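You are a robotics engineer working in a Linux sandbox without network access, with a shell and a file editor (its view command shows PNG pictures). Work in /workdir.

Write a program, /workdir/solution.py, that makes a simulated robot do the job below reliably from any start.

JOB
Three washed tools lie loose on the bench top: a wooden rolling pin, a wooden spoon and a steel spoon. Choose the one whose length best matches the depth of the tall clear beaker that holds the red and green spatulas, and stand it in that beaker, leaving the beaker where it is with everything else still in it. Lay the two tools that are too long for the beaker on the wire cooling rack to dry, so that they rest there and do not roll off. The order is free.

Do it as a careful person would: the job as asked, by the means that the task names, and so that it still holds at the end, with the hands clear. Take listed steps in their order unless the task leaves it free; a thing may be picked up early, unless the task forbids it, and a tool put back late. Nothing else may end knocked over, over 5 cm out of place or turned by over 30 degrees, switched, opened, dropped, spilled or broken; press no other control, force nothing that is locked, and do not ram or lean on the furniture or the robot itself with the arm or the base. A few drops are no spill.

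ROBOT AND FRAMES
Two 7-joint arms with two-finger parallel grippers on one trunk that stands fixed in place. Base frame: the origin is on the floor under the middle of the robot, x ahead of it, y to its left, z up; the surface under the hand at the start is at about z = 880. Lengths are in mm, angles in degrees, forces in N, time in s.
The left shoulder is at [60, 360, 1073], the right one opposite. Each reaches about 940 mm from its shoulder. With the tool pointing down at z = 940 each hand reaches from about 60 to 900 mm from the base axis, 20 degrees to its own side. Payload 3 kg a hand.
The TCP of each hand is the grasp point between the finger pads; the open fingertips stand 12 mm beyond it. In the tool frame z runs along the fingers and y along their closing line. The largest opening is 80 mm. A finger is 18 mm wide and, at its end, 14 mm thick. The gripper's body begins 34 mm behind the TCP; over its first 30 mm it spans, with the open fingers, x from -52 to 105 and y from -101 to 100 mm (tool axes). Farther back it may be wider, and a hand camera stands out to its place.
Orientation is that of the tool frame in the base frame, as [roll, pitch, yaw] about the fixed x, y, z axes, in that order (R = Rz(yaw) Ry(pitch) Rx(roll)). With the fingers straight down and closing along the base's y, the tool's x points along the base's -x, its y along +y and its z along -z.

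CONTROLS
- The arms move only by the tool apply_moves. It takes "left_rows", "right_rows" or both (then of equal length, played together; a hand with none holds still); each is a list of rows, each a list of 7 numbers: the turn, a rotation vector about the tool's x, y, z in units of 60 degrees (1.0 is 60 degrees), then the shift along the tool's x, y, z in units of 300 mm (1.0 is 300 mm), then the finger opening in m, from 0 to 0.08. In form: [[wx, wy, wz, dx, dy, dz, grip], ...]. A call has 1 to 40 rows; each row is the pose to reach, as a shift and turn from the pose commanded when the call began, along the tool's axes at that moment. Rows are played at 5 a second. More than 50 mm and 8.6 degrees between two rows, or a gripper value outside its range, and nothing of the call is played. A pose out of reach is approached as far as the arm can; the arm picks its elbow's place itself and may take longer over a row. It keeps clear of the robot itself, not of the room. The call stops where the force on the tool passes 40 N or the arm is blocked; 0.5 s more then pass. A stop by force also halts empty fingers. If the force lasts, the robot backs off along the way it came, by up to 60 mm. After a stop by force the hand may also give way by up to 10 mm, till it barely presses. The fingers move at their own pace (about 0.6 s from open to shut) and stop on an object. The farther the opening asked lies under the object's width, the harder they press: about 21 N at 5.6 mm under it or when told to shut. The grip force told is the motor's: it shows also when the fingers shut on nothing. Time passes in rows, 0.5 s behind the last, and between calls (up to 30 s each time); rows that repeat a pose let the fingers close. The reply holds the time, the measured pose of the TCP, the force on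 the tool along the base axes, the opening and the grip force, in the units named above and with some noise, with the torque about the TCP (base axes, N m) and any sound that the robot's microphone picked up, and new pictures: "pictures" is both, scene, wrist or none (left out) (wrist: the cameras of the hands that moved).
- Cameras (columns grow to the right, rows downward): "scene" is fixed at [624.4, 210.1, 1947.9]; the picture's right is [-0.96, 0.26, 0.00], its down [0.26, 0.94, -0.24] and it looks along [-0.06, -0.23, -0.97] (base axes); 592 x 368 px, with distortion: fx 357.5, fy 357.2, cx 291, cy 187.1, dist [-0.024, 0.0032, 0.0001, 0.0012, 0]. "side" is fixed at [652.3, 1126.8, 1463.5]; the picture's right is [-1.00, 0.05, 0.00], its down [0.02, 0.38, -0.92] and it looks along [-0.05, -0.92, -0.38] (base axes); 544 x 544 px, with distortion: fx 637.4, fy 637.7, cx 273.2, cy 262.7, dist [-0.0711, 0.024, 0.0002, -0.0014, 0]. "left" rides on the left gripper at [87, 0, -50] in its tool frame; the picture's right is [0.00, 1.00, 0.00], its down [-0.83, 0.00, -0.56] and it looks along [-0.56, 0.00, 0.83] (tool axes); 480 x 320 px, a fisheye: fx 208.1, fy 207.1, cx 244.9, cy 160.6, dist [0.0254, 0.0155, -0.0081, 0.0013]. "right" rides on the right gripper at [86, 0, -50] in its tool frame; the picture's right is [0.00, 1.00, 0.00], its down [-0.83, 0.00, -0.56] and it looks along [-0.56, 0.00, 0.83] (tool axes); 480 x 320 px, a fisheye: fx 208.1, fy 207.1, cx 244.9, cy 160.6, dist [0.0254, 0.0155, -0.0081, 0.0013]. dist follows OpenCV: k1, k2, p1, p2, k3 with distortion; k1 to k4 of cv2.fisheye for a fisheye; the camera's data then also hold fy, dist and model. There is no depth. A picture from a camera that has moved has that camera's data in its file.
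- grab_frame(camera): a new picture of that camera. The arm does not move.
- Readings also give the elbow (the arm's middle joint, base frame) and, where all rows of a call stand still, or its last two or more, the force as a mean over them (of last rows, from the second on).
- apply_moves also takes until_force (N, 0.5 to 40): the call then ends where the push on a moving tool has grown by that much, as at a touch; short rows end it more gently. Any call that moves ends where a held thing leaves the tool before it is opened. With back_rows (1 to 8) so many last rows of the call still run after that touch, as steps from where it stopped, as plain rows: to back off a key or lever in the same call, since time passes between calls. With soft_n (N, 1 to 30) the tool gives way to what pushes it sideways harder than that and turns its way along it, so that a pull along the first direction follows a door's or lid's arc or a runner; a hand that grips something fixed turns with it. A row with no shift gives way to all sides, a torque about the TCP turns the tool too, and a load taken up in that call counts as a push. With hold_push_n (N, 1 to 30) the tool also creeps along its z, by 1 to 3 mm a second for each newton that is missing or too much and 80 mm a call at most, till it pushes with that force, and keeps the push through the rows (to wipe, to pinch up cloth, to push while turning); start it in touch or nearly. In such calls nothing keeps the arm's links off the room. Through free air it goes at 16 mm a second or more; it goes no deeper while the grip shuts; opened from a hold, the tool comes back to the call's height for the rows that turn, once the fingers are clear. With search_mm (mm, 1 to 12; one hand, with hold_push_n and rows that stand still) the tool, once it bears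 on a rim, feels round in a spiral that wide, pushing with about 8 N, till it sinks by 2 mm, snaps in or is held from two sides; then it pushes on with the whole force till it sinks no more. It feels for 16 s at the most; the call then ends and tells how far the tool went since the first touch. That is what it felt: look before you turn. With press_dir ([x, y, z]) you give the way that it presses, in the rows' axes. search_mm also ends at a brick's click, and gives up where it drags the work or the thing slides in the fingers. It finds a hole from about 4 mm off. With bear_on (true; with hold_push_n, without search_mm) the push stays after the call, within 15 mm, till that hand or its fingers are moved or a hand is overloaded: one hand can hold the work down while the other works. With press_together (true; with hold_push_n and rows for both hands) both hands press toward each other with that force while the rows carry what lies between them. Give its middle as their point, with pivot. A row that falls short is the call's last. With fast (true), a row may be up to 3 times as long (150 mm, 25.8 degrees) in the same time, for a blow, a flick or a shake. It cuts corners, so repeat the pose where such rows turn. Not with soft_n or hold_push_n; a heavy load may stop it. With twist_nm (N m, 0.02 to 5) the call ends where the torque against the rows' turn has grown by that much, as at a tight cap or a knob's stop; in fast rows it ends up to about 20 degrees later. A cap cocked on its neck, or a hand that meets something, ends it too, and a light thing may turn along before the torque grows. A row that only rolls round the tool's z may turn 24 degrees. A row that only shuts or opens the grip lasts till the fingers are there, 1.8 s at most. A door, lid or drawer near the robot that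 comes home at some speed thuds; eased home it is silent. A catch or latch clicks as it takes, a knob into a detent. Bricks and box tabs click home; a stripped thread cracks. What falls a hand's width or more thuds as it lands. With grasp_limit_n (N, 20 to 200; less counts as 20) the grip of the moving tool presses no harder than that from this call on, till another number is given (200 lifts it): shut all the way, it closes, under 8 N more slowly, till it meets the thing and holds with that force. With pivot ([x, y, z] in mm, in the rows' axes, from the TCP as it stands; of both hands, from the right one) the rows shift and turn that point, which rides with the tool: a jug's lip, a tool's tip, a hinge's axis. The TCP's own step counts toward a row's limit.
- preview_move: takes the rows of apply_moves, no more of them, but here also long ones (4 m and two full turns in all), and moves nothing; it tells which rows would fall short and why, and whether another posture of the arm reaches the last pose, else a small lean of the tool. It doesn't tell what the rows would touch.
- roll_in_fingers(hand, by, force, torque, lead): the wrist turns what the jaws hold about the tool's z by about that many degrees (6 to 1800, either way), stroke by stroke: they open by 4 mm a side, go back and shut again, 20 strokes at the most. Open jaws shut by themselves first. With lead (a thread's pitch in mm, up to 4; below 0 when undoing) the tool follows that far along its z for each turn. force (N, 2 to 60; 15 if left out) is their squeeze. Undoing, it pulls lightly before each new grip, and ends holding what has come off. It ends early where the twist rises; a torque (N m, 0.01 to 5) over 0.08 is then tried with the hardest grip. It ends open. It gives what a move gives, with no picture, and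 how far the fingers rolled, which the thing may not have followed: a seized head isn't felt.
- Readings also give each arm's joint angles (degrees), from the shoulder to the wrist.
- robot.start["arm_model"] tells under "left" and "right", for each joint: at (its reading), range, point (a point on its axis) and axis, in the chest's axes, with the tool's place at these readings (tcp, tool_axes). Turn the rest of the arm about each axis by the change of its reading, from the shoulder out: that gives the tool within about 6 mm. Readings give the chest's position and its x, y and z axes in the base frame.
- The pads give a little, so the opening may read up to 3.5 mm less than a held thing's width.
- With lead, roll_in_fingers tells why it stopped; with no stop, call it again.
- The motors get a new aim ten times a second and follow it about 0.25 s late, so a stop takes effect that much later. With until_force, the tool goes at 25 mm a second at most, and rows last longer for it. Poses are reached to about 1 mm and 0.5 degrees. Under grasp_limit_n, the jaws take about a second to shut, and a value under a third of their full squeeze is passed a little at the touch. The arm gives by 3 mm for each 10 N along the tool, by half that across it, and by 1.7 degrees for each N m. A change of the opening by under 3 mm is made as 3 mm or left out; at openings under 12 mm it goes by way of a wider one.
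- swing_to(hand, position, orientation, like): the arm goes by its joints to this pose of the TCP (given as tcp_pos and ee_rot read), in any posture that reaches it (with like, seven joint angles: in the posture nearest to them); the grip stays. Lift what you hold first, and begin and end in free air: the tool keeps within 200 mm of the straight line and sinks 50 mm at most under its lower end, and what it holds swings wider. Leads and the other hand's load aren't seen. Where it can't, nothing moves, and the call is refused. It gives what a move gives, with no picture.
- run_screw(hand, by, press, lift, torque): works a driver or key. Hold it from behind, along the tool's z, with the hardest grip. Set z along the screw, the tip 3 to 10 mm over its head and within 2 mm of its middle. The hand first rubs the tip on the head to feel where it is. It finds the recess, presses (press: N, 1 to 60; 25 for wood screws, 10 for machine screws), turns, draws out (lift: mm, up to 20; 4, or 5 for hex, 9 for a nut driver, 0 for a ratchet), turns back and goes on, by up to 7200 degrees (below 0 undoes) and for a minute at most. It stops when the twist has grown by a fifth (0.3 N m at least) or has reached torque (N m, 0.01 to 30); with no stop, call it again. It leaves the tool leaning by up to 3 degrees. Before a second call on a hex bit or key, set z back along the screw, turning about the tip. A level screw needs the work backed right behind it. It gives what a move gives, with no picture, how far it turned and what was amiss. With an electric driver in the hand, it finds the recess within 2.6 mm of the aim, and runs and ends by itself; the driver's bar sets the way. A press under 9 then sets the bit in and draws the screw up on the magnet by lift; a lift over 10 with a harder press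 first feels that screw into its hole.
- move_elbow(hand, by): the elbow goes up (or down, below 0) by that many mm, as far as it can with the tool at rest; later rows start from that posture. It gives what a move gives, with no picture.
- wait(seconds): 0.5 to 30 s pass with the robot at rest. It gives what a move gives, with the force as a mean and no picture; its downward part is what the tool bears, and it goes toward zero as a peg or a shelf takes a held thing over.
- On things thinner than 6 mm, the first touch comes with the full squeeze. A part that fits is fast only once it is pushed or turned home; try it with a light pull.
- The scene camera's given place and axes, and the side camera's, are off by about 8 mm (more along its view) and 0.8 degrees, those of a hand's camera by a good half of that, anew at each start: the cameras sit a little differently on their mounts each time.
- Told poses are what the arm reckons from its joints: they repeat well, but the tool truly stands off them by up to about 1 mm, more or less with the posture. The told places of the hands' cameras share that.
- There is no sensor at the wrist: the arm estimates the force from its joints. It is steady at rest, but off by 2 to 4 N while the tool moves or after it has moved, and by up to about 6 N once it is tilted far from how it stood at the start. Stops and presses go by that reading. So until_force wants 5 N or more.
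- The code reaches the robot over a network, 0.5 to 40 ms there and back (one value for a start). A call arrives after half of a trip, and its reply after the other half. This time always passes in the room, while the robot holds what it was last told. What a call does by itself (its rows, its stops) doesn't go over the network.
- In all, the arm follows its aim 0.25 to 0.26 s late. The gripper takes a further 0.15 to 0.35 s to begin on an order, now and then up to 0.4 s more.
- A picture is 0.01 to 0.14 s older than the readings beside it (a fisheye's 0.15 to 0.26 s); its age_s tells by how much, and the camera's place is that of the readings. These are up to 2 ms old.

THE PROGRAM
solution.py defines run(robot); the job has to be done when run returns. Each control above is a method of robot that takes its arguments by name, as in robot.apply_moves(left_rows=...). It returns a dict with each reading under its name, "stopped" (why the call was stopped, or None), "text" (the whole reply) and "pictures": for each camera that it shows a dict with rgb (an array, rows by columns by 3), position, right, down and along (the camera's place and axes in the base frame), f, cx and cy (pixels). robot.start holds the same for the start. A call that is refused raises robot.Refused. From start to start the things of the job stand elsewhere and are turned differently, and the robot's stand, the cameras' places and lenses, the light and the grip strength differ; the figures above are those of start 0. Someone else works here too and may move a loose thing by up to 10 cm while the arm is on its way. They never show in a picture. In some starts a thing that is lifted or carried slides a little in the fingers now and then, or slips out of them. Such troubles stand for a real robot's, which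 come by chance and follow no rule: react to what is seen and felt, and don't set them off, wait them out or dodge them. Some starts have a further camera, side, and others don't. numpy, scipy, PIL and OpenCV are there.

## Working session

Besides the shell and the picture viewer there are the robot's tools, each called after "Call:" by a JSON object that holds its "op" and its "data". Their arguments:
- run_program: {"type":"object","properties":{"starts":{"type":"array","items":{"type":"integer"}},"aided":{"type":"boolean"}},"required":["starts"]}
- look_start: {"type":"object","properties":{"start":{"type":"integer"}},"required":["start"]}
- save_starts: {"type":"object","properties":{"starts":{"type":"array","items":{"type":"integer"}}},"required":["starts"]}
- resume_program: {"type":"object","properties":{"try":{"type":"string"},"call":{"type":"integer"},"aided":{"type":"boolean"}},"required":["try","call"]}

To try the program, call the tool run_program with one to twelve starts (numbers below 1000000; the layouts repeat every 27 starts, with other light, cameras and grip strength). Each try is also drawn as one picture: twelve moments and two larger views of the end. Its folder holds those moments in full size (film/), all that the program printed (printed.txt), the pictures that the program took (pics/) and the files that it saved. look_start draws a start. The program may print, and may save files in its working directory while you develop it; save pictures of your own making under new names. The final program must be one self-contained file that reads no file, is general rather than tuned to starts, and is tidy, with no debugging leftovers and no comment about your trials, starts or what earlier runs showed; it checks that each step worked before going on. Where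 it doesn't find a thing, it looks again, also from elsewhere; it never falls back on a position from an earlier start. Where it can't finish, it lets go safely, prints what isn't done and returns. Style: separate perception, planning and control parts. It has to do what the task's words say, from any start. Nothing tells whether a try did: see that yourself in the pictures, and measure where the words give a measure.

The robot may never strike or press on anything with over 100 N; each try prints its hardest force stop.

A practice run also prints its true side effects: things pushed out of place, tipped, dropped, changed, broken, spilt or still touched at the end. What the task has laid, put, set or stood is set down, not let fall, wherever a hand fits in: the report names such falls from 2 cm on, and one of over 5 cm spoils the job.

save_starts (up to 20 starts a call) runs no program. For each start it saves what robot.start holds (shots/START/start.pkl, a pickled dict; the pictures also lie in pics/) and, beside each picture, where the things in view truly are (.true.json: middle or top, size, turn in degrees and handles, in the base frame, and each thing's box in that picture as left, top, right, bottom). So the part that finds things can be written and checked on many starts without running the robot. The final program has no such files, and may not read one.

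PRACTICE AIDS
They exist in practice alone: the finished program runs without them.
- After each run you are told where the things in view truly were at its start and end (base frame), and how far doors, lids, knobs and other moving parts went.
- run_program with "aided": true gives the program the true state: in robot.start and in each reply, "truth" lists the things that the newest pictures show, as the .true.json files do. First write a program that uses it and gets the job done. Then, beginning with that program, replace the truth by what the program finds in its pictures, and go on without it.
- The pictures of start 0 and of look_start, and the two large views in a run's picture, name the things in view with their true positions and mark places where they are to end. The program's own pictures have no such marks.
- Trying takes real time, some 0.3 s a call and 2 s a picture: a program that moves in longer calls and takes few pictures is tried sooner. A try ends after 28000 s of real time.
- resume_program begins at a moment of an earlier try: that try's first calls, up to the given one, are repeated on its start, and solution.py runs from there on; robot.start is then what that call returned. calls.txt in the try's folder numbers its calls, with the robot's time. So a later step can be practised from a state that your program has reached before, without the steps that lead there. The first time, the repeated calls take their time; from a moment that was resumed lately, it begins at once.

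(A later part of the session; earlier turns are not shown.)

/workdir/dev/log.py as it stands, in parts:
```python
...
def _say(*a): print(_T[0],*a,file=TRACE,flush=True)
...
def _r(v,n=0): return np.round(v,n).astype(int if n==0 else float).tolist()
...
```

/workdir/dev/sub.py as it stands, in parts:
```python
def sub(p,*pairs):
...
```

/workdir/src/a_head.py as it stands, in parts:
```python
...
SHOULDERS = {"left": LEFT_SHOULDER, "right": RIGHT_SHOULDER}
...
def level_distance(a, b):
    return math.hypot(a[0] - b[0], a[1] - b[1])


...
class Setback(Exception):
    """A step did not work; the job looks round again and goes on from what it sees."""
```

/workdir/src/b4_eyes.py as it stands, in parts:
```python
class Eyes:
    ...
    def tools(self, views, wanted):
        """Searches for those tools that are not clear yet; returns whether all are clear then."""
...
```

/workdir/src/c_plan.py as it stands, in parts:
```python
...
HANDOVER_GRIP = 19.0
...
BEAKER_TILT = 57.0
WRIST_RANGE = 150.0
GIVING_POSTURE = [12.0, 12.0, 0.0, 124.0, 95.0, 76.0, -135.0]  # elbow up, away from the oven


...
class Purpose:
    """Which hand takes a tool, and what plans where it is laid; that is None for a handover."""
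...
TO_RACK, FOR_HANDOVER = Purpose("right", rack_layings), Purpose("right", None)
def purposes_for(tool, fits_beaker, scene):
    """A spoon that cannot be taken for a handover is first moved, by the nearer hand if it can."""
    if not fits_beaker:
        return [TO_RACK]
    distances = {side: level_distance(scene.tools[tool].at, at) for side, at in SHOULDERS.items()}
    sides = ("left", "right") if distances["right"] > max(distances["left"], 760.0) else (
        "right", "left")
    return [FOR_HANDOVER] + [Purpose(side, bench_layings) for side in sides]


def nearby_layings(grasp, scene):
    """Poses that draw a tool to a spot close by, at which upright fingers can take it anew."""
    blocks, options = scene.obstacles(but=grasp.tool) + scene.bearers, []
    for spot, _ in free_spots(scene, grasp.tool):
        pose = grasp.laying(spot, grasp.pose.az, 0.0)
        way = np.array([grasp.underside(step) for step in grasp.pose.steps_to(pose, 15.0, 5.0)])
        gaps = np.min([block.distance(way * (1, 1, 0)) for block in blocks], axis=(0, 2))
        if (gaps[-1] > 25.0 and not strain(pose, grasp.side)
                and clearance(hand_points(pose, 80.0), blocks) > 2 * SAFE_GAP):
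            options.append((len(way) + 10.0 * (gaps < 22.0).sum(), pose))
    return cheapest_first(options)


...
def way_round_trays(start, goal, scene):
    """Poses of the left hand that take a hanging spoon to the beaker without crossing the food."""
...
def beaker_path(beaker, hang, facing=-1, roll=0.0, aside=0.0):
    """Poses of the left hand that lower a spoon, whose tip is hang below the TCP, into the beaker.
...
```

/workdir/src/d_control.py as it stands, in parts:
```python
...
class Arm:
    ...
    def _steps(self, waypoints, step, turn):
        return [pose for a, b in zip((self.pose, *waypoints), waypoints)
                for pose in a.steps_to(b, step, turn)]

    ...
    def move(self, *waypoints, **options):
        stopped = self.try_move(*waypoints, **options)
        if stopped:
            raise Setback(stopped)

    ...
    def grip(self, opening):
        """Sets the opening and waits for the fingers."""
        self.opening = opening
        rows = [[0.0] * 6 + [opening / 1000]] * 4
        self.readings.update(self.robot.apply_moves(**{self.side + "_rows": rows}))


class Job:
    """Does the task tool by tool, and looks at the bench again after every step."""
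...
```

```bash
cd /workdir && sed -n 120,180p src/c_plan.py && cat src/b4_eyes.py && ls dev && cat dev/build.sh && cat dev/w_drop.py 2>/dev/null
```

```text
    place: Place
    pose: Pose
    opening: float
    room: float

    @property
    def side(self):
        return self.purpose.side

    @property
    def offset(self):
        return self.place.local(self.pose.at)

    @property
    def width(self):
        """The tool's width between the fingers."""
        return 2 * float(self.tool.section(self.offset[0])[0])

    @property
    def reversed(self):
        """Whether the tool's bowl is on the camera's side of the fingers."""
        return abs(wrap(self.place.yaw - self.pose.az)) > 90.0

    @property
    def level_tilt(self):
        """The hand's tilt at which the tool is level."""
        return self.pose.tilt + (self.place.pitch if self.reversed else -self.place.pitch)

    @property
    def leaning(self):
        """Whether the fingers lean so far on the pin that a slip would send it rolling."""
        return self.tool is ROLLING_PIN and abs(self.pose.roll) > 10.0

    @property
    def release_opening(self):
        return min(self.opening, self.width + 15.0)

    def following(self, place):
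        """The same grasp on the tool after a small shift across it."""
        place = replace(place, at=at_height(place.point(place.local(self.place.at)[0]),
                                            self.place.at[2]), pitch=self.place.pitch)
        pose = replace(self.pose, at=place.world(self.offset),
                       az=self.pose.az + wrap(place.yaw - self.place.yaw))
        return replace(self, place=place, pose=pose)

    def handle_end(self, pose):
        """Where the end of the tool's handle is, with the hand at a pose."""
        end = self.place.point(-self.tool.length / 2, up=self.tool.profile[0][2])
        return pose.at + pose.axes @ self.pose.axes.T @ (end - self.pose.at)

    def laying(self, at, az, roll):
        """The hand's pose that lays the tool level with its middle at a point."""
        return Pose(Place(at, az + 180.0 * self.reversed).world(self.offset), az, self.level_tilt,
                    roll)

    def underside(self, pose):
        """Points under the level tool, with the hand at a pose."""
        return Place(pose.at, pose.az + 180.0 * self.reversed).world(self.tool.underside
                                                                     - self.offset)




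class Eyes:
    """Takes pictures with the hands' cameras and keeps the scene up to date with them."""

    CLEAR_WOOD, CLEAR_STEEL, CLEAR_BEAKER = 0.6, 0.56, 0.55
    SEEN_TOOL, SEEN_DROPPED, SEEN_CLOSE, SEEN_RAISED, SEEN_RACK = 0.45, 0.35, 0.4, 0.3, 0.18
    SEEN_BEAKER, SEEN_UPRIGHT, SEEN_NEWCOMER = 0.4, 0.35, 0.43

    def __init__(self, robot, scene):
        self.robot, self.scene = robot, scene
        self.mounts = {}
        self.doubted, self.lenience = [], 0.0

    def look(self, arm):
        picture = self.robot.grab_frame(camera=arm.side)["pictures"][arm.side]
        view = View(picture, (arm.at, arm.axes, arm.width))
        if arm.side not in self.mounts:
            self.mounts[arm.side] = mount_error(view)
        view.position += arm.axes @ self.mounts[arm.side]
        return view

    def _open_bench(self):
        return (170.0, self.scene.left_edge - 680.0), (1050.0, self.scene.left_edge + 40.0)

    def trays(self, views):
        top = TopView(views, (150.0, -300.0), (1000.0, 1000.0), BENCH_Z + 4.0, 4.0)
        self.scene.trays = find_trays(top) or self.scene.trays

    def rack(self, views):
        """Finds the rack, where it was or anywhere else; returns whether it was seen."""
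        top = TopView(views, *self._open_bench(), BENCH_Z + RACK_HEIGHT, 4.0)
        rack = find_rack(top, self.scene.trays)
        if self.scene.rack:
            rack = best_of([fit_rack(views, self.scene.rack, 10.0), rack])
        seen = rack.score >= self.SEEN_RACK - self.lenience
        if seen:
            self.scene.rack = rack
        return seen

    def is_clear(self, tool):
        place = self.scene.tools.get(tool)
        return bool(place) and place.score >= (self.CLEAR_WOOD if tool.wooden else self.CLEAR_STEEL)

    def tools(self, views, wanted):
        """Searches for those tools that are not clear yet; returns whether all are clear then."""
        tools = self.scene.tools
        for tool in sorted(wanted, key=lambda tool: -tool.length):
            if not self.is_clear(tool):
                places = tool_candidates(tool, views, *self._open_bench(), self.scene)
                place = self._likeliest(tool, places)
                least = tools[tool].score if tool in tools else self.SEEN_TOOL - self.lenience
                if place.score >= least:
                    tools[tool] = place
        return all(self.is_clear(tool) for tool in wanted)

    def dropped(self, tool, views, earlier):
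        """Searches for a spoon among what has changed since earlier views from the same poses."""
        others, edge = self.scene.other_tools(tool), self.scene.left_edge
        views = [view.since(old).without(others) for view, old in zip(views, earlier)]
        place = self._likeliest(tool, dropped_candidates(
            tool, views, (300.0, edge - 520.0), (1000.0, edge + 160.0), self.scene))
        known = self.scene.tools.get(tool)
        if place.score >= (known.score - 0.1 if known else self.SEEN_DROPPED):
            self.scene.tools[tool] = place

    def _likeliest(self, tool, places):
        """The best of the places; one that is in doubt, or on the bench's edge, counts for less."""
        def doubts(place):
            return 2 * (place.at[0] < BENCH_FRONT) + sum(
                other is tool and level_distance(place.at, at) < 30.0 for other, at in self.doubted)

        return best_of(replace(place, score=place.score - 0.08 * doubts(place)) for place in places)

    def doubt(self, tool):
        """Notes that the tool was not where it seemed to be, so that other places come first."""
        self.doubted.append((tool, self.scene.tools[tool].at))

    def widen_search(self):
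        """Lets fainter findings count from now on, and those that were in doubt."""
        self.doubted, self.lenience = [], self.lenience + 0.05

    def track(self, tool, view, slack=15.0):
        """Finds a tool again from close by; returns how far it has moved, infinite if unseen.

        A shift along the tool counts only beyond the slack.
        """
        known = self.scene.tools[tool]
        raised = not tool.wooden and known.at[2] > BENCH_Z + 3.0
        place = fit_tool(tool, [view], known, 10.0)
        if place.score < (0.7 if tool.wooden else 0.5) and not raised:
            slid = best_of(fit_tool(tool, [view], replace(known, at=known.point(along)), 15.0)
                           for along in (-90, -60, -30, 0, 30, 60, 90))
            place = slid if slid.score > place.score + 0.05 else place
        if place.score < (self.SEEN_RAISED if raised else self.SEEN_CLOSE):
            return math.inf
        self.scene.tools[tool] = place = resting(tool, place, self.scene.bearers)
        along, across, _ = known.local(place.at)
        return math.hypot(max(abs(along) - slack, 0.0), across) + abs(place.yaw - known.yaw)

    def neighbours(self, tool, view):
        """Sharpens the places of the tools that lie near one."""
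        for other, known in self.scene.tools.items():
            if other is not tool and level_distance(known.at, self.scene.tools[tool].at) < 250.0:
                place = fit_tool(other, [view], known, 8.0)
                if place.score > (0.7 if other.wooden else 0.5):
                    self.scene.tools[other] = place

    def spot_beaker(self, view):
        """The thing in a picture that looks most like the beaker."""
        guess = beaker_guess([view], (450.0, -300.0), (1060.0, 800.0), self.scene.trays)
        return fit_beaker([view], guess, 0.0)

    def measure_beaker(self, views, guess):
        """Measures the beaker in close pictures; returns whether it was seen."""
        beaker = fit_beaker(views, guess, 12.0)
        if beaker.score >= self.SEEN_BEAKER:
            self.scene.beaker = beaker
        return beaker.score >= self.SEEN_BEAKER

    def beaker_in_place(self, view):
        rim, _, rate = fit_rim([view], self.scene.beaker, 0.0)
        return rate >= 0.3 and level_distance(rim, self.scene.beaker.rim) < 10.0

    def upright(self, view, tool, frame, along, end_shown):
        upright = fit_upright(view, tool, frame, along, end_shown)
        return upright if upright.score >= self.SEEN_UPRIGHT else None

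    def newcomer(self, before, after):
        return newcomer_rate(before, after, self.scene.beaker) >= self.SEEN_NEWCOMER
aid.py
base.py
build.sh
cam.py
d_control_old.txt
data.py
drop.py
elb.py
evd.py
evn.py
evp.py
evr.py
evs.py
ex1.py
ex2.py
ex3.py
ex4.py
fail.py
fing.py
inhand.py
kin.py
lay.py
lib.py
log.py
mont.py
peek.py
pics.py
rep.py
sub.py
summ.py
tr.sh
trace.py
cd /workdir; cat src/a_head.py src/b1_view.py src/b2_bench.py src/b3_beaker.py src/b4_eyes.py src/c_plan.py src/d_control.py > solution.py
for x in "$@"; do cat dev/$x.py >> solution.py; done
python3 -c "import ast;ast.parse(open('solution.py').read())"; python3 -m pyflakes solution.py 2>/dev/null | head
```

```bash
cd /workdir && cat dev/drop.py dev/log.py dev/lib.py dev/sub.py dev/rep.py dev/tr.sh dev/pics.py; ls runs | tail -20
```

```text
DROPS=[0.28,0.12,0.42]; _DR={'n':0}; CHEAT=False
def _true_steel(scene):
    t=TRUTH['spoon']; return resting(STEEL_SPOON,Place(np.array([*t['centre'][:2],880.]),t['yaw'],score=1.0),scene.bearers)
_ho=Job.hand_over
def _hand_over(s,g):
    _ho(s,g)
    if DROPS:
        a=s.left; a.move(a.pose.toward(beaker_views(s.scene.beaker)[1],DROPS.pop(0))); a.grip(44.0); _DR['n']+=1
        _say('DROP',_r(a.at)); raise Setback('test drop at %s'%_r(a.at))
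Job.hand_over=_hand_over
if CHEAT:
    _tl=Eyes.tools
    def _tools(s,views,wanted):
        if len(s.done)<2: return _tl(s,views,wanted)
        if len(views)<8: return False
        r=_tl(s,views[:3],[t for t in wanted if t.wooden])
        if STEEL_SPOON in wanted: s.scene.tools[STEEL_SPOON]=_true_steel(s.scene); _say('TRUE',TRUTH['spoon'])
        return True
    Eyes.tools=_tools
    _tk=Eyes.track
    def _track(s,t,v):
        r=_tk(s,t,v)
        if t is STEEL_SPOON and _DR['n']: s.scene.tools[t]=_true_steel(s.scene); return 0.0
        return r
    Eyes.track=_track
    _ji=Job.__init__
    def _init(s,r): _ji(s,r); s.eyes.done=s.laid
    Job.__init__=_init
Job.PATIENCE=5
_wt=Job.waiting
Job.waiting=lambda s:[] if s.standing else _wt(s)


import pickle, sys, time as _time
LOG=[]; TRUTH={}; TRACE=open('trace.txt','w')
_KEY={ROLLING_PIN:'rolling pin',WOODEN_SPOON:'wooden spoon',STEEL_SPOON:'spoon'}
_T=[0.0]
def _say(*a): print(_T[0],*a,file=TRACE,flush=True)
def _caller(skip):
    f=sys._getframe(2)
    while f.f_code.co_name in skip or f.f_code.co_name.startswith('<'): f=f.f_back
    return f
def _r(v,n=0): return np.round(v,n).astype(int if n==0 else float).tolist()
def _err(name,p,period=360):
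    t=TRUTH.get(name)
    if not t: return ''
    c=t.get('centre',t.get('top')); l=Place(np.array([*c[:2],880.]),t['yaw']).local(p.at)
    return 'err %s'%_r([l[0],l[1],wrap(p.yaw-t['yaw'],period)],1)
def _pl(p): return '%s yaw %.0f p %.0f s %.2f'%(_r(p.at),p.yaw,p.pitch,p.score)
_tm=Arm.try_move
def _try_move(s,*w,**k):
    r=_tm(s,*w,**k); d=s.readings; p=w[-1]; _T[0]=d['time_s']; f=_caller(('move','feel','look_from'))
    _say('M',f.f_code.co_name,s.side[0],_r(p.at),round(p.az),round(p.tilt),round(p.roll),'e',_r(s.at-p.at),'q',_r(s.joints),'F',_r(d[s.side+'_ft_force']),'w',s.width,r or '')
    if r and 'as much as was asked' not in r: r='%s %s %s'%(d['time_s'],f.f_code.co_name,r.split('; the comm')[0].split('): ')[-1][:60])
    return r
Arm.try_move=_try_move
_sw=Arm.swing
def _swing(s,p,j):
    _sw(s,p,j); _T[0]=s.readings['time_s']; _say('S',s.side[0],_r(s.at),_r(s.joints),'w',s.width)
Arm.swing=_swing
_gr=Arm.grip
def _grip(s,o):
    _gr(s,o); _T[0]=s.readings['time_s']; _say('G',s.side[0],o,'w',s.width)
Arm.grip=_grip
_cr=Arm.can_reach
def _can(s,*w):
    r=_cr(s,*w)
    if not r: _say('X',_caller(()).f_code.co_name,s.side[0],_r(w[-1].at),round(w[-1].az),round(w[-1].tilt),round(w[-1].roll))
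    return r
Arm.can_reach=_can
class _Rob:
    def __init__(s,r): s._r=r
    def __getattr__(s,n): return getattr(s._r,n)
    def grab_frame(s,**k):
        r=s._r.grab_frame(**k); s.last=r
        for t in r.get('truth') or []: TRUTH[t['name']]=t
        return r
_lk=Eyes.look
def _look(s,arm):
    v=_lk(s,arm); r=s.robot.last; f=_caller(('look_from',))
    LOG.append(dict(cam=arm.side,tag=f.f_code.co_name.replace('overlook','survey'),line=f.f_lineno,pic={k:x for k,x in r['pictures'][arm.side].items() if k!='rgb'},T=dict(TRUTH),seen={t['name'] for t in r.get('truth') or []},at=arm.at,axes=arm.axes,width=arm.width,t=_T[0],pose=(arm.pose.at,arm.pose.az,arm.pose.tilt,arm.pose.roll),mount=s.mounts[arm.side]))
    pickle.dump(LOG,open('log.pkl','wb')); _say('L',len(LOG)-1,arm.side[0],f.f_code.co_name)
    return v
Eyes.look=_look
def _wrap(name,show):
    old=getattr(Eyes,name)
    def new(s,*a):
        t=_time.process_time(); r=old(s,*a); _say('E',name,show(s,r,*a),'cpu %.1f'%(_time.process_time()-t)); return r
    setattr(Eyes,name,new)
def _bk(s):
    b=s.scene.beaker
    if not b: return ''
    t=TRUTH.get('tool beaker')
    return '%s r %.1f az %.1f s %.2f %s'%(_r(b.rim,1),b.radius,b.az,b.score,'err %s'%_r(b.rim[:2]-t['centre'][:2],1) if t else '')
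_wrap('trays',lambda s,r,*a:'edge %.0f'%s.scene.left_edge)
_wrap('rack',lambda s,r,*a:'%s %s'%(r,s.scene.rack and _pl(s.scene.rack)+' '+_err('rack',s.scene.rack,180)))
_wrap('tools',lambda s,r,*a:'%s '%r+' | '.join('%s %s %s'%(t.name[:3],_pl(p),_err(_KEY[t],p,t.period)) for t,p in s.scene.tools.items()))
_wrap('dropped',lambda s,r,t,*a:t in s.scene.tools and '%s %s T %s'%(_pl(s.scene.tools[t]),_err(_KEY[t],s.scene.tools[t]),TRUTH and [TRUTH['spoon'][k] for k in('centre','yaw','tilt')]))
_wrap('track',lambda s,r,t,*v:'%s moved %.1f %s %s'%(t.name[:3],r,_pl(s.scene.tools[t]),_err(_KEY[t],s.scene.tools[t],t.period)))
_wrap('spot_beaker',lambda s,r,*a:'%s az %.0f s %.2f'%(_r(r.rim),r.az,r.score))
for _n in('measure_beaker','beaker_in_place'): _wrap(_n,lambda s,r,*a:'%s %s'%(r,_bk(s)))
_wrap('upright',lambda s,r,v,t,f,*a:r and 'top %s tip %s facing %d s %.2f'%(_r(r.top-f.at,1),_r(r.tip-f.at,1),r.facing,r.score))
_wrap('newcomer',lambda s,r,b,a:'%s %.2f'%(r,newcomer_rate(b,a,s.scene.beaker)))
_run=run
def run(robot):
    _run(_Rob(robot)); print('time',_T[0])
import glob as _g,sys as _s,pickle,time
_s.path.insert(0,'/workdir/dev')
for _f in sorted(_g.glob('/workdir/src/[abc]*.py')): exec(compile(open(_f).read(),_f,'exec'))
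from data import load_run,pic
from mont import montage
def start_view(st,side):
    R=Rotation.from_euler('xyz',st[side+'_ee_rot'],degrees=True).as_matrix()
    return View(st['pictures'][side],(np.array(st[side+'_tcp_pos']),R,st[side+'_width']))
def raw_view(e): return View(pic(e),(e['at'],e['axes'],e['width']) if e['at'] is not None else None)
NAMES={'rolling pin':ROLLING_PIN,'wooden spoon':WOODEN_SPOON,'spoon':STEEL_SPOON}
KEY={v:k for k,v in NAMES.items()}
def true_place(t): return Place(np.array([*t.get('centre',t.get('top'))[:2],t.get('foot_top_z',[880])[0]]),t['yaw'])
def perr(p,t,period=360):
    l=true_place(t).local(p.at); return np.round([l[0],l[1],wrap(p.yaw-t['yaw'],period)],1)
_M={}
def mounts(L):
    d=L[0]['run']
    if d not in _M:
        _M[d]={}
        for side in('left','right'):
            E=[e for e in L if e['cam']==side and e['width']>79][:2]
            _M[d][side]=mount_error(raw_view(E[0]))
    return _M[d]
def view(e,L):
    v=raw_view(e)
    if e['at'] is not None: v.position=v.position+e['axes']@(e['mount'] if 'mount' in e else mounts(L)[e['cam']])
    return v
def surveys(L):
    I=[i for i,e in enumerate(L) if e['tag']=='survey' and e['cam']=='scene']
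    return [L[i-3:i+1] for i in I]
def draw_top(top,places):
    im=np.dstack([sum(w*v.read(v.rgb,p)[...,c] for v,p,w in zip(top.views,top.pixels,top.weights))/(sum(top.weights)+1e-9) for c in(2,1,0)]).astype(np.uint8).copy()
    for P,col in places:
        cv2.polylines(im,[((np.array(P)[:,:2]-top.low)/top.step)[:,::-1].round().astype(np.int32)],True,col,1)
    return im
def box(p,l,w): return [p.point(a*l/2,b*w/2) for a,b in((1,1),(-1,1),(-1,-1),(1,-1))]
def outl(t,p): return [p.point(a,h) for a,h,_ in t.profile]+[p.point(a,-h) for a,h,_ in t.profile[::-1]]
RUNS=sorted(_g.glob('/workdir/runs/008*')+_g.glob('/workdir/runs/009_start[125]')+_g.glob('/workdir/runs/010*'))
def new_surveys(L):
    out=[]
    for e in L:
        if e['tag']!='survey': continue
        if e['cam']=='left': out.append([])
        out[-1].append(e)
    return out
def true_scene(T,V=None):
    sc=Scene(); t=T['large baking tray']; p=Place(np.array([*t['centre'][:2],880.]),t['yaw'])
    p=Place(p.point(0,230),p.yaw); sc.trays=[Block(p,654,911,906),Block(p,654-80,911-80,955)]
    sc.rack=Place(np.array([*T['rack']['top'][:2],880.0]),T['rack']['yaw']); return sc
def sub(p,*pairs):
    s=open(p).read()
    for a,b in pairs:
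        if isinstance(a,tuple):
            i=s.index(a[0]); j=s.index(a[1],i) if a[1] else len(s); s=s[:i]+b+s[j:]
        else:
            assert a in s,(p,a); s=s.replace(a,b)
    open(p,'w').write(s)
import sys,glob,pickle,re,numpy as np
for d in sorted(glob.glob('/workdir/runs/%s_*'%sys.argv[1]),key=lambda d:int(d.split('start')[1])):
    T=open(d+'/trace.txt').read().splitlines(); out=[]
    for l in T:
        w=l.split()
        if w[1]=='M' and w[2]=='set_down' and 'asked' in l:
            e=re.search(r' e \[.*?(-?\d+)\]',l).group(1); out.append('dn%s'%e)
        if w[1]=='M' and w[2] in('lower_into_beaker','pick') and 'asked' in l: out.append(w[2][:3]+re.search(r' e \[.*?(-?\d+)\]',l).group(1))
        if w[1]=='E' and w[2]=='newcomer': out.append('new'+w[4])
        if w[1]=='E' and w[2]=='upright': out.append('up'+(w[-3] if w[3]!='None' else 'None'))
        if w[1]=='E' and w[2]=='spot_beaker': out.append('spot'+w[-3])
        if w[1]=='E' and w[2]=='measure_beaker': out.append('bk'+l.split(' az ')[-1].split(' cpu')[0].replace(' s ','/').replace(' err ','').replace(' ',''))
        if w[1]=='E' and w[2]=='tools' and w[3]=='False': out.append('T?')
        if w[1]=='E' and w[2]=='rack' and w[3]=='False': out.append('R?')
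        if w[1]=='E' and w[2]=='rack_moved' and w[3]=='True': out.append('RACKMOVED')
        if w[1]=='E' and w[2]=='track' and float(w[5])>=5: out.append('%s~%s'%(w[3],w[5]))
        if w[1]=='G' and w[3]=='0.0': out.append('G%s%s'%(w[2],w[5]))
    print(d.split('start')[1],' '.join(out),'X%d'%sum(l.split()[1]=='X' for l in T))
# usage: tr.sh run t0 t1 [width]
awk -v a=$2 -v b=$3 '$1>=a && $1<=b' /workdir/runs/$1/trace.txt | sed 's/, /,/g; s/stopped in row//; s/the force on the tool changed by as much.*/TOUCH/; s/ cpu.*//' | { if [ -z "$Q" ]; then sed 's/ q \[[^]]*\]//'; else cat; fi; } | cut -c1-${4:-200}
import sys; sys.path.insert(0,'/workdir/dev')
from data import *; from mont import montage
ims=[];lab=[]
for a in sys.argv[3:]:
    r,idx=a.split(':'); L=load_run('/workdir/runs/'+r)
    for i in idx.split(','):
        e=L[int(i)]; im=cv2.imread(e['file']); ims.append(cv2.resize(im,None,fx=float(sys.argv[2]),fy=float(sys.argv[2]),interpolation=cv2.INTER_CUBIC)); lab.append('%s %s %s t%s'%(r[-7:],i,e['tag'],e['t']))
cv2.imwrite('/tmp/m.png',montage(ims,int(sys.argv[1]),lab))
024_start104
024_start105
024_start106
024_start107
024_start108
024_start109
024_start110
024_start111
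025_start112
025_start113
025_start114
025_start115
025_start116
025_start117
025_start118
025_start119
025_start120
025_start121
025_start122
025_start123
```

```bash
cd /workdir && cat src/b2_bench.py
```

```text
class TopView:
    """A level patch of the room as seen from straight above, merged from several views."""

    def __init__(self, views, low, high, z, step):
        self.views, self.low, self.step = views, np.array(low[:2], dtype=float), step
        ticks = [np.arange(low[k], high[k], step) for k in (0, 1)]
        self.points = np.stack(np.meshgrid(*ticks, [z], indexing="ij"), axis=-1)[:, :, 0]
        self.pixels = [view.project(self.points) for view in views]
        self.weights = [(view.read(view.room, pixels) > 0.99)
                        * (300.0 / np.linalg.norm(self.points - view.position, axis=-1)) ** 6
                        for view, pixels in zip(views, self.pixels)]
        self.seen = sum(self.weights) > 1e-3

    def merged(self, feature):
        """The named map of the views, each counting most where it is nearest."""
        total = sum(weight * view.read(getattr(view, feature), pixels)
                    for view, pixels, weight in zip(self.views, self.pixels, self.weights))
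        return (self.seen * total / (sum(self.weights) + 1e-9)).astype(np.float32)

    def free_of(self, blocks, margin):
        free = self.seen.copy()
        flat = self.points * (1, 1, 0)
        for block in blocks:
            free &= block.distance(flat) > margin
        return free

    def excess(self, feature, free, gain):
        """How far a map stands above the level of the bench around it; gain sets the fineness."""
        values = self.merged(feature)
        usual = np.median(values[free]) if free.any() else 0.0
        levels = np.clip(128 + gain * free * (values - usual), 0, 255).astype(np.uint8)
        around = cv2.medianBlur(levels, int(100 / self.step) * 2 + 1)
        return free * (levels.astype(np.float32) - around) / gain

    def matches(self, evidence, parts, free, period, count):
        """The best places where the evidence fills each part of a shape and is missing around it.

        A part has rows of (place along the shape, half width). What lies beyond the shape's ends
        counts most, so that a long edge is not taken for a handle.
        """
        rim = 22.0
        reach = int((max(np.hypot(*part[:, :2].T).max() for part in parts) + rim) / self.step)
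        ticks = np.arange(-reach, reach + 1) * self.step
        cells = np.stack(np.meshgrid(ticks, ticks, [0.0], indexing="ij"), axis=-1)[:, :, 0]
        evidence = (free * evidence).astype(np.float32)
        best, best_yaw = np.full(free.shape, -1.0), np.zeros(free.shape)
        for yaw in np.arange(0.0, period, 5.0):
            along, across, _ = np.moveaxis(Place(np.zeros(3), yaw).local(cells), -1, 0)
            gaps = np.array([np.maximum(np.abs(across) - np.interp(along, *part[:, :2].T),
                                        np.maximum(part[0, 0] - along, along - part[-1, 0]))
                             for part in parts])
            beyond = (np.abs(across) < 5.0) & (gaps.min(axis=0) > 9.0)
            around = (gaps.min(axis=0) > 5.0) + 14.0 * beyond
            rates = []
            for gap in gaps:
                inside, ring = gap < 1.0, around * (gap < rim)
                kernel = (inside / inside.sum() - ring / ring.sum()).astype(np.float32)
                rates.append(cv2.filter2D(evidence, -1, kernel, borderType=cv2.BORDER_CONSTANT))
            rate = (np.min(rates, axis=0) + np.mean(rates, axis=0)) / 2
            best_yaw[rate > best] = yaw
            best = np.maximum(best, rate)
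        places = []
        for _ in range(count):
            peak = np.unravel_index(np.argmax(best), best.shape)
            places.append(Place(self.points[peak], best_yaw[peak], score=float(best[peak])))
            best[np.linalg.norm(self.points - self.points[peak], axis=-1) < 30.0] = -1.0
        return places


def find_trays(top):
    """The baking trays, known by their red liners, as one low box and one for what they hold.

    The boxes lie along the nearest liner's right border and run on to the patch's near side.
    """
    red = cv2.morphologyEx((top.merged("redness") > 0.5).astype(np.uint8), cv2.MORPH_CLOSE,
                           np.ones((5, 5), np.uint8))
    count, labels, stats, _ = cv2.connectedComponentsWithStats(red)
    large = [k for k in range(1, count) if stats[k, 2:4].min() * top.step > 200.0]
    if not large:
        return []
    sure, liners = top.points[np.isin(labels, large)], top.points[red > 0]
    liners = liners[(liners[:, 0] <= sure[:, 0].max()) & (liners[:, 1] > sure[:, 1].min() - 40.0)]

    def border(yaw):
        across = liners @ heading(yaw + 90)
        return (across < np.percentile(across, 0.2) + 12.0).sum()

    frame = Place(BENCH_Z * UP, max(np.arange(-12.0, 12.1, 0.5), key=border))
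    low, high = np.percentile(frame.local(liners), (0.2, 99.9), axis=0)[:, :2]
    low[0] = min(low[0], top.low[0])
    place, (length, width) = Place(frame.point(*(low + high) / 2), frame.yaw), high - low
    return [Block(place, length + 2 * TRAY_RIM, width + 2 * TRAY_RIM, BENCH_Z + 26.0),
            Block(place, length - 40.0, width - 40.0, BENCH_Z + 75.0)]


def placed(points, poses):
    """A shape's points at many poses, which are rows of (x, y, z, yaw, pitch)."""
    turns = Rotation.from_euler("ZY", poses[:, 3:5] * (1, -1), degrees=True).as_matrix()
    return np.einsum("nij,kj->nki", turns, points) + poses[:, None, :3]


def fit_rack(views, guess, spread):
    """Lays the rack's frame on the outermost wires in the pictures."""
    half_length, half_width = np.array(RACK_SIZE) / 2 - 2.0
    corners = [(a * half_length, b * half_width, RACK_HEIGHT - 2.0)
               for a, b in ((1, 1), (-1, 1), (-1, -1), (1, -1), (1, 1))]
    frame, tangents = along_polyline(corners, 12.0)
    inward = np.cross(UP, tangents)

    def score(poses):
        total, seen = 0.0, 0.0
        for view in views:
            wire, inner, outer = (view.project(placed(frame + shift * inward, poses))
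                                  for shift in (0.0, 7.0, -9.0))
            shown = view.read(view.room, inner) * view.read(view.room, outer)
            fit = (view.read(view.glints, wire) + view.read(view.busy, inner)
                   - view.read(view.glints, outer) - view.read(view.busy, outer))
            total, seen = total + (shown * fit).sum(axis=1) / 2, seen + shown.sum(axis=1)
        return total / np.maximum(seen, len(frame) / 2)

    pose, rate = best_fit(score, (*guess.at[:2], BENCH_Z, guess.yaw, 0.0),
                          (spread, spread, 0.0, 4.0, 0.0), 200)
    return Place(pose[:3], pose[3], score=rate)


def find_rack(top, blocks):
    """The wire rack: a patch of fine detail of the rack's size."""
    length, width = RACK_SIZE
    halves = [np.array([(a, width / 2), (a + length / 2, width / 2)]) for a in (-length / 2, 0.0)]
    guesses = top.matches(top.merged("busy"), halves, top.free_of(blocks, 5.0), 180.0, 6)
    return best_of(fit_rack(top.views, guess, 18.0) for guess in guesses)


def resting(tool, place, blocks):
    """The place with the height and pitch that the tool takes on the things under it.

    A spoon whose handle is seen to be higher than that leans on something, and keeps its pitch.
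    """
    level = Place(at_height(place.at, BENCH_Z), place.yaw)
    along = tool.underside[:, 0]
    rise = ground(level.world(tool.underside), blocks, -5.0) - BENCH_Z - tool.underside[:, 2]
    behind, ahead = along < 0, along > 0
    slopes = (rise[ahead] - rise[behind, None]) / (along[ahead] - along[behind, None])
    lifts = rise[behind, None] - slopes * along[behind, None]
    slope = slopes[np.unravel_index(np.argmax(lifts), lifts.shape)]
    if may_lean(tool, place):
        slope = min(slope, math.sin(math.radians(place.pitch)))
    return replace(place, at=level.point(up=max((rise - slope * along).max(), 0.0)),
                   pitch=math.degrees(math.asin(np.clip(slope, -0.8, 0.8))))


def may_lean(tool, place):
    return not tool.wooden and place.pitch < -4.0


def silhouette(edge, tangents, side, eye):
    """One side's outline of a round tool in its own frame, and which of it the eye can see."""
    along, half, height = edge.T
    toward = np.array([0.0, eye[1], eye[2] - height[0]])
    distance = np.linalg.norm(toward)
    toward /= distance
    aside = side * np.cross(toward, (1.0, 0.0, 0.0))
    sine = np.clip((half + tangents[:, 1] / tangents[:, 0] * (eye[0] - along)) / distance, -1, 1)
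    offsets = np.outer(half * sine, toward) + np.outer(half * np.sqrt(1 - sine ** 2), aside)
    body = along[half > 0.9 * half.max()]
    shoulder = np.clip(along, body[0], body[-1])
    passed = (along - shoulder) / (along - eye[0] + 1e-6)
    hidden = (passed > 0) & (np.hypot(passed * distance + half * sine, half) < half.max() + 4.0)
    ahead = side * (tangents * (1, 0, 0) + np.outer(tangents[:, 1], aside))
    return edge * (1, 0, 1) + offsets, ahead, ~hidden & (np.abs(sine) < 1)


def outline_rates(tool, views, poses, sigma):
    """How well the tool's outline, at each of many poses, follows the edges in the pictures."""
    pieces = [along_polyline(part, 4.0) for part in tool.parts]
    edge, tangents = (np.concatenate(arrays) for arrays in zip(*pieces))
    members = np.repeat(np.eye(len(pieces)), [len(points) for points, _ in pieces], axis=0)
    members *= 1.0 + 2.0 * np.abs(tangents[:, 1:2])
    seen = 0.1 * members.sum(axis=0)
    total = 0.35 * seen
    for view, side in itertools.product(views, (-1, 1)):
        points, ahead, bare = edge * (1, side, 1), tangents * (side, 1, side), True
        if tool is ROLLING_PIN:
            eye = Place(poses[0, :3], poses[0, 3]).local(view.position)
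            points, ahead, bare = silhouette(edge, tangents, side, eye)
        world = placed(points, poses)
        fit, light, warmth, shown = view.crossings(world, placed(points + ahead, poses) - world,
                                                   sigma)
        outward = placed(points + np.cross(UP, ahead), poses) - world
        contrast = (view.sample(view.surface, world - 3.0 * outward)
                    - view.sample(view.surface, world + 7.0 * outward))
        warmer, lighter, busier = np.moveaxis(contrast.clip(-1.0, 1.0), -1, 0)
        if tool.wooden:
            fit = 0.25 * fit + 0.375 * np.maximum(warmer - warmth, lighter - light)
        else:
            fit = 0.6 * fit + 0.4 * busier
        weight = bare * shown * (400.0 / np.linalg.norm(world - view.position, axis=-1)) ** 2
        total, seen = total + (weight * fit) @ members, seen + weight @ members
    rates = total / seen
    return 0.7 * rates.mean(axis=1) + 0.3 * rates.min(axis=1)


def fit_tool(tool, views, guess, spread):
    """Lays the tool's outline on the pictures, near a guess; a leaning spoon turns on its bowl."""
    def standing(poses):
        lift = BOWL * (np.sin(np.radians(guess.pitch)) - np.sin(np.radians(poses[:, 4])))
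        return poses + np.outer(lift, (0, 0, 1, 0, 0))

    pose = np.array([*guess.at, guess.yaw, guess.pitch])
    reach = np.array([spread, spread, 0.0, 4.0, 8.0 * may_lean(tool, guess)])
    for sigma, share in ((2.0, 1.0), (0.9, 0.4)):
        pose, rate = best_fit(lambda poses: outline_rates(tool, views, standing(poses), sigma),
                              pose, share * reach, 160, 4)
    return Place(standing(pose[None])[0, :3], pose[3], pose[4], rate)


def tool_candidates(tool, views, low, high, scene):
    """Places in a patch of the bench that look like the tool, with scores of about 0 to 1."""
    larger = [block for other, place in scene.tools.items() if other.length > tool.length
              for block in other.blocks(place)]
    views, blocks = [view.without(larger) for view in views], larger + scene.trays
    top = TopView(views, low, high, BENCH_Z + tool.top / 2 + 4.0, max(tool.length / 100, 3.0))
    if tool.wooden:
        free = top.free_of(blocks, 6.0)
        evidence = np.maximum(ramp(top.excess("warmth", free, 500.0), 0.015, 0.07),
                              ramp(top.excess("light", free, 80.0), 0.15, 0.55))
    else:
        free = top.free_of(blocks + scene.bearers, 6.0)
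        evidence = top.merged("busy")
    for guess in top.matches(evidence, tool.parts, free, tool.period, 5):
        place = fit_tool(tool, views, resting(tool, guess, scene.bearers), 10.0)
        yield replace(resting(tool, place, scene.bearers), score=(guess.score + place.score) / 2)


def dropped_candidates(tool, views, low, high, scene):
    """Places of a spoon that is new in the views, with its handle lying or leaning on anything."""
    top = TopView(views, low, high, BENCH_Z + 22.0, 3.0)
    bowl, free = tool.parts[-1] - (BOWL, 0.0, 0.0), top.free_of(scene.other_tools(tool), 4.0)
    for spot in top.matches(top.merged("busy"), [bowl], free, 180.0, 5):
        guesses = [resting(tool, Place(spot.at - BOWL * heading(yaw), yaw, pitch), scene.bearers)
                   for yaw in range(0, 360, 5) for pitch in (0.0, -12.0, -22.0, -32.0)]
        poses = np.array([(*guess.at, guess.yaw, guess.pitch) for guess in guesses])
        rates = outline_rates(tool, views, poses, 2.0)
        place = best_of(fit_tool(tool, views, guesses[k], 12.0) for k in np.argsort(-rates)[:3])
        yield replace(resting(tool, place, scene.bearers), score=(spot.score + place.score) / 2)
```

```bash
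cd /workdir && python3 - <<'E'
import sys; sys.path.insert(0,'dev')
from sub import sub
sub('src/c_plan.py',(('    distances = {side: level_distance(scene.tools[tool].at, at)','\n\ndef nearby_layings'),
'''    left, right = (level_distance(scene.tools[tool].at, SHOULDERS[s]) for s in ("left", "right"))
    sides = ["left", "right"] if right > max(left, COMFORTABLE_REACH) else ["right", "left"]
    return [FOR_HANDOVER] + [Purpose(side, bench_layings) for side in sides]
'''),('WRIST_RANGE = 150.0\n','WRIST_RANGE = 150.0\nCOMFORTABLE_REACH = 760.0\n'))
E
cat > dev/drop.py <<'E'


DROPS=[0.25,0.5,0.75]; _DR={'n':0}
_lb=Job.lower_into_beaker
def _lower(s,tool):
    if not DROPS: return _lb(s,tool)
    a=s.left; above=beaker_path(s.scene.beaker,tool.length-HANDOVER_GRIP)[0]
    way=way_round_trays(a.pose,above,s.scene); steps=a._steps(way,20.0,5.0)
    s.maybe_standing=True
    a.move(*steps[:max(1,int(len(steps)*DROPS.pop(0)))],step=21.0,turn=5.1); a.grip(44.0); _DR['n']+=1
    _say('DROP',_r(a.at)); raise Setback('test drop at %s'%_r(a.at))
Job.lower_into_beaker=_lower
Job.PATIENCE=5
_wt=Job.waiting
Job.waiting=lambda s:[] if s.standing else _wt(s)
E
sh dev/build.sh log; sed -n '/^def purposes_for/,/^def nearby/p' src/c_plan.py
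```

```text
def purposes_for(tool, fits_beaker, scene):
    """A spoon that cannot be taken for a handover is first moved, by the nearer hand if it can."""
    if not fits_beaker:
        return [TO_RACK]
    left, right = (level_distance(scene.tools[tool].at, SHOULDERS[s]) for s in ("left", "right"))
    sides = ["left", "right"] if right > max(left, COMFORTABLE_REACH) else ["right", "left"]
    return [FOR_HANDOVER] + [Purpose(side, bench_layings) for side in sides]


def nearby_layings(grasp, scene):
```

Call:
{"op": "run_program", "data": {"starts": [114,115,9,5,20,13], "aided": true}}

```text
start 114: the program ran to its end; ended at 305 s after 190 calls; force stops 0; side effects: none; picture: runs/026_start114/film.png
truly, at the start (base frame, mm): spoon middle [562.0, -113.0, 889.0], turned -112.0 degrees; beaker top [890.0, 253.0, 884.0], turned -90.0 degrees; rolling pin middle [436.0, -392.0, 908.0], turned -18.0 degrees; rack top [790.0, -170.0, 898.0], turned -90.0 degrees; wooden spoon middle [297.0, -113.0, 888.0], turned -117.0 degrees; raw croissant middle [476.0, 164.0, 907.0]; raw croissant middle [573.0, 271.0, 908.0]; raw croissant middle [410.0, 295.0, 909.0]; raw croissant middle [686.0, 148.0, 908.0]; large baking tray middle [486.0, 289.0, 893.0], turned 1.0 degrees; stiff baking liner middle [486.0, 289.0, 882.0], turned 1.0 degrees; raw croissant middle [503.0, 410.0, 907.0]
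truly, at the end (base frame, mm): spoon middle [865.0, 244.0, 976.0], turned -7.0 degrees; beaker top [890.0, 253.0, 884.0], turned -90.0 degrees; rolling pin middle [797.0, -173.0, 926.0], turned 90.0 degrees; rack top [790.0, -170.0, 898.0], turned -90.0 degrees; wooden spoon middle [701.0, -174.0, 906.0], turned -90.0 degrees; cooling rack middle [790.0, -170.0, 889.0], turned -90.0 degrees; raw croissant middle [573.0, 271.0, 908.0]; raw croissant middle [476.0, 164.0, 907.0]; raw croissant middle [503.0, 410.0, 907.0]; large baking tray middle [486.0, 289.0, 893.0], turned 1.0 degrees; raw croissant middle [410.0, 295.0, 909.0]; stiff baking liner middle [486.0, 289.0, 882.0], turned 1.0 degrees; raw croissant middle [664.0, 414.0, 911.0]; raw croissant middle [686.0, 148.0, 908.0]; spatula middle [866.0, 285.0, 1008.0], turned -60.0 degrees
truly, parts that move: oven temperature dial turns from 0 (shut) to 260 (open) degrees: 0 at the start, 0 to 0 on the way, 0 at the end
Setback: 72.3 lower_into_beaker the held thing left the tool
time 305.2

start 115: the program ran to its end; ended at 310 s after 200 calls; force stops 0; side effects: none; picture: runs/026_start115/film.png
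truly, at the start (base frame, mm): spoon middle [450.0, -45.0, 889.0], turned -90.0 degrees; beaker top [890.0, 253.0, 884.0], turned -90.0 degrees; rolling pin middle [548.0, -395.0, 908.0], turned -98.0 degrees; rack top [846.0, -220.0, 898.0], turned -96.0 degrees; wooden spoon middle [336.0, -209.0, 888.0], turned 103.0 degrees; raw croissant middle [476.0, 164.0, 907.0]; raw croissant middle [573.0, 271.0, 908.0]; raw croissant middle [686.0, 148.0, 908.0]; large baking tray middle [487.0, 289.0, 893.0], turned 1.0 degrees; raw croissant middle [410.0, 294.0, 909.0]; stiff baking liner middle [487.0, 289.0, 882.0], turned 1.0 degrees; raw croissant middle [503.0, 410.0, 907.0]; spatula middle [866.0, 285.0, 1008.0], turned -60.0 degrees; raw croissant middle [665.0, 414.0, 911.0]; spatula middle [911.0, 220.0, 1008.0], turned 122.0 degrees; tool beaker middle [890.0, 253.0, 966.0], turned -90.0 degrees
truly, at the end (base frame, mm): spoon middle [869.0, 233.0, 977.0], turned 38.0 degrees; beaker top [890.0, 253.0, 884.0], turned -90.0 degrees; rolling pin middle [844.0, -217.0, 926.0], turned -97.0 degrees; rack top [842.0, -220.0, 898.0], turned -96.0 degrees; wooden spoon middle [750.0, -207.0, 906.0], turned 84.0 degrees; raw croissant middle [573.0, 271.0, 908.0]; cooling rack middle [842.0, -220.0, 889.0], turned -96.0 degrees; raw croissant middle [476.0, 164.0, 907.0]; raw croissant middle [503.0, 410.0, 907.0]; large baking tray middle [487.0, 289.0, 893.0], turned 1.0 degrees; raw croissant middle [410.0, 294.0, 909.0]; stiff baking liner middle [487.0, 289.0, 882.0], turned 1.0 degrees; raw croissant middle [665.0, 414.0, 911.0]; raw croissant middle [686.0, 148.0, 908.0]; spatula middle [866.0, 285.0, 1008.0], turned -60.0 degrees
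truly, parts that move: oven temperature dial turns from 0 (shut) to 260 (open) degrees: 0 at the start, 0 to 0 on the way, 0 at the end
Setback: the rolling pin no longer sat well in the fingers
Setback: the rolling pin no longer sat well in the fingers
time 310.2

start 9: the program ran to its end; ended at 276 s after 180 calls; force stops 0; side effects: none; picture: runs/026_start9/film.png
truly, at the start (base frame, mm): spoon middle [574.0, -130.0, 889.0], turned -166.0 degrees; beaker top [940.0, 203.0, 884.0], turned -90.0 degrees; rolling pin middle [543.0, -559.0, 908.0], turned -174.0 degrees; rack top [840.0, -220.0, 898.0], turned -90.0 degrees; wooden spoon middle [404.0, -159.0, 888.0], turned 80.0 degrees; raw croissant middle [736.0, 98.0, 908.0]; raw croissant middle [526.0, 114.0, 907.0]; raw croissant middle [623.0, 221.0, 908.0]; large baking tray middle [537.0, 239.0, 893.0], turned 1.0 degrees; stiff baking liner middle [537.0, 239.0, 882.0], turned 1.0 degrees; raw croissant middle [460.0, 244.0, 909.0]; spatula middle [916.0, 235.0, 1008.0], turned -60.0 degrees; raw croissant middle [553.0, 360.0, 907.0]; raw croissant middle [715.0, 364.0, 911.0]; spatula middle [961.0, 170.0, 1008.0], turned 122.0 degrees; tool beaker middle [940.0, 203.0, 966.0], turned -90.0 degrees
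truly, at the end (base frame, mm): spoon middle [917.0, 204.0, 975.0], turned -41.0 degrees; beaker top [940.0, 203.0, 884.0], turned -90.0 degrees; rolling pin middle [848.0, -218.0, 926.0], turned -90.0 degrees; rack top [840.0, -220.0, 898.0], turned -90.0 degrees; wooden spoon middle [750.0, -217.0, 906.0], turned 91.0 degrees; raw croissant middle [623.0, 221.0, 908.0]; cooling rack middle [840.0, -220.0, 889.0], turned -90.0 degrees; raw croissant middle [460.0, 244.0, 909.0]; raw croissant middle [526.0, 114.0, 907.0]; large baking tray middle [537.0, 239.0, 893.0], turned 1.0 degrees; raw croissant middle [553.0, 360.0, 907.0]; stiff baking liner middle [537.0, 239.0, 882.0], turned 1.0 degrees; raw croissant middle [715.0, 364.0, 911.0]; raw croissant middle [736.0, 98.0, 908.0]
truly, parts that move: oven temperature dial turns from 0 (shut) to 260 (open) degrees: 0 at the start, 0 to 0 on the way, 0 at the end
Setback: 210.1 follow the held thing left the tool
time 275.6

start 5: the program ran to its end; ended at 275 s after 189 calls; force stops 0; side effects: none; picture: runs/026_start5/film.png
truly, at the start (base frame, mm): spoon middle [359.0, -226.0, 889.0], turned 6.0 degrees; beaker top [940.0, 253.0, 884.0], turned -90.0 degrees; rolling pin middle [577.0, -501.0, 908.0], turned -2.0 degrees; rack top [875.0, -223.0, 898.0], turned 98.0 degrees; wooden spoon middle [605.0, -233.0, 888.0], turned -91.0 degrees; raw croissant middle [526.0, 164.0, 907.0]; raw croissant middle [623.0, 271.0, 908.0]; raw croissant middle [736.0, 148.0, 908.0]; raw croissant middle [460.0, 295.0, 909.0]; large baking tray middle [536.0, 289.0, 893.0], turned 1.0 degrees; stiff baking liner middle [536.0, 289.0, 882.0], turned 1.0 degrees; raw croissant middle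 [553.0, 410.0, 907.0]; raw croissant middle [714.0, 414.0, 911.0]; oven temperature dial middle [339.0, -755.0, 884.0], turned to 0.0 degrees (shut 0.0, open 260.0); spatula middle [916.0, 285.0, 1008.0], turned -60.0 degrees
truly, at the end (base frame, mm): spoon middle [921.0, 233.0, 977.0], turned 41.0 degrees; beaker top [940.0, 253.0, 884.0], turned -90.0 degrees; rolling pin middle [877.0, -222.0, 926.0], turned 98.0 degrees; rack top [875.0, -223.0, 898.0], turned 98.0 degrees; wooden spoon middle [791.0, -234.0, 906.0], turned -82.0 degrees; raw croissant middle [623.0, 271.0, 908.0]; raw croissant middle [460.0, 295.0, 909.0]; raw croissant middle [526.0, 164.0, 907.0]; large baking tray middle [536.0, 289.0, 893.0], turned 1.0 degrees; cooling rack middle [875.0, -223.0, 889.0], turned 98.0 degrees; raw croissant middle [553.0, 410.0, 907.0]; stiff baking liner middle [536.0, 289.0, 882.0], turned 1.0 degrees; raw croissant middle [714.0, 414.0, 911.0]; raw croissant middle [736.0, 148.0, 908.0]
truly, parts that move: oven temperature dial turns from 0 (shut) to 260 (open) degrees: 0 at the start, 0 to 0 on the way, 0 at the end
time 275.0

start 20: the program ran to its end; ended at 240 s after 163 calls; force stops 0; side effects: none; picture: runs/026_start20/film.png
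truly, at the start (base frame, mm): spoon middle [450.0, 155.0, 889.0], turned -90.0 degrees; beaker top [890.0, 453.0, 884.0], turned -90.0 degrees; rolling pin middle [595.0, -242.0, 908.0], turned -178.0 degrees; rack top [723.0, -20.0, 898.0], turned 176.0 degrees; wooden spoon middle [291.0, -41.0, 888.0], turned -124.0 degrees; raw croissant middle [476.0, 364.0, 907.0]; raw croissant middle [686.0, 348.0, 908.0]; cooling rack middle [723.0, -20.0, 889.0], turned 176.0 degrees; raw croissant middle [573.0, 471.0, 908.0]; large baking tray middle [487.0, 489.0, 893.0], turned 1.0 degrees; stiff baking liner middle [487.0, 489.0, 882.0], turned 1.0 degrees; raw croissant middle [410.0, 494.0, 909.0]; spatula middle [866.0, 485.0, 1008.0], turned -60.0 degrees; mouldy bun middle [924.0, -301.0, 898.0]; spatula middle [911.0, 420.0, 1008.0], turned 122.0 degrees; raw croissant middle [503.0, 610.0, 907.0]
truly, at the end (base frame, mm): spoon middle [866.0, 453.0, 975.0], turned -36.0 degrees; beaker top [890.0, 453.0, 884.0], turned -90.0 degrees; rolling pin middle [727.0, -10.0, 926.0], turned 176.0 degrees; rack top [723.0, -20.0, 898.0], turned 176.0 degrees; wooden spoon middle [716.0, -98.0, 906.0], turned 176.0 degrees; cooling rack middle [723.0, -20.0, 889.0], turned 176.0 degrees; raw croissant middle [573.0, 471.0, 908.0]; raw croissant middle [476.0, 364.0, 907.0]; raw croissant middle [503.0, 610.0, 907.0]; large baking tray middle [487.0, 489.0, 893.0], turned 1.0 degrees; raw croissant middle [410.0, 494.0, 909.0]; stiff baking liner middle [487.0, 489.0, 882.0], turned 1.0 degrees; raw croissant middle [665.0, 614.0, 911.0]; raw croissant middle [686.0, 348.0, 908.0]; spatula middle [866.0, 485.0, 1008.0], turned -60.0 degrees
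truly, parts that move: oven temperature dial turns from 0 (shut) to 260 (open) degrees: 0 at the start, 0 to 0 on the way, 0 at the end
time 240.3

start 13: the program ran to its end; ended at 240 s after 149 calls; force stops 0; side effects: none; picture: runs/026_start13/film.png
truly, at the start (base frame, mm): spoon middle [546.0, -194.0, 889.0], turned -93.0 degrees; beaker top [890.0, 203.0, 884.0], turned -90.0 degrees; rolling pin middle [386.0, -473.0, 908.0], turned -158.0 degrees; rack top [814.0, -233.0, 898.0], turned -89.0 degrees; wooden spoon middle [380.0, -194.0, 888.0], turned 64.0 degrees; raw croissant middle [476.0, 114.0, 907.0]; raw croissant middle [686.0, 98.0, 908.0]; raw croissant middle [573.0, 221.0, 908.0]; large baking tray middle [486.0, 239.0, 893.0], turned 1.0 degrees; stiff baking liner middle [486.0, 239.0, 882.0], turned 1.0 degrees; raw croissant middle [410.0, 245.0, 909.0]; raw croissant middle [503.0, 360.0, 907.0]; raw croissant middle [664.0, 364.0, 911.0]; spatula middle [866.0, 235.0, 1008.0], turned -60.0 degrees; tool beaker middle [890.0, 203.0, 966.0], turned -90.0 degrees; spatula middle [911.0, 170.0, 1008.0], turned 122.0 degrees
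truly, at the end (base frame, mm): spoon middle [867.0, 204.0, 975.0], turned -32.0 degrees; beaker top [890.0, 203.0, 884.0], turned -90.0 degrees; rolling pin middle [821.0, -232.0, 926.0], turned -89.0 degrees; rack top [814.0, -233.0, 898.0], turned -89.0 degrees; wooden spoon middle [727.0, -233.0, 906.0], turned 91.0 degrees; cooling rack middle [814.0, -233.0, 889.0], turned -89.0 degrees; raw croissant middle [573.0, 221.0, 908.0]; raw croissant middle [503.0, 360.0, 907.0]; raw croissant middle [476.0, 114.0, 907.0]; large baking tray middle [486.0, 239.0, 893.0], turned 1.0 degrees; raw croissant middle [410.0, 245.0, 909.0]; stiff baking liner middle [486.0, 239.0, 882.0], turned 1.0 degrees; raw croissant middle [664.0, 364.0, 911.0]; raw croissant middle [686.0, 98.0, 908.0]; spatula middle [866.0, 235.0, 1008.0], turned -59.0 degrees
truly, parts that move: oven temperature dial turns from 0 (shut) to 260 (open) degrees: 0 at the start, 0 to 0 on the way, 0 at the end
time 240.2
```

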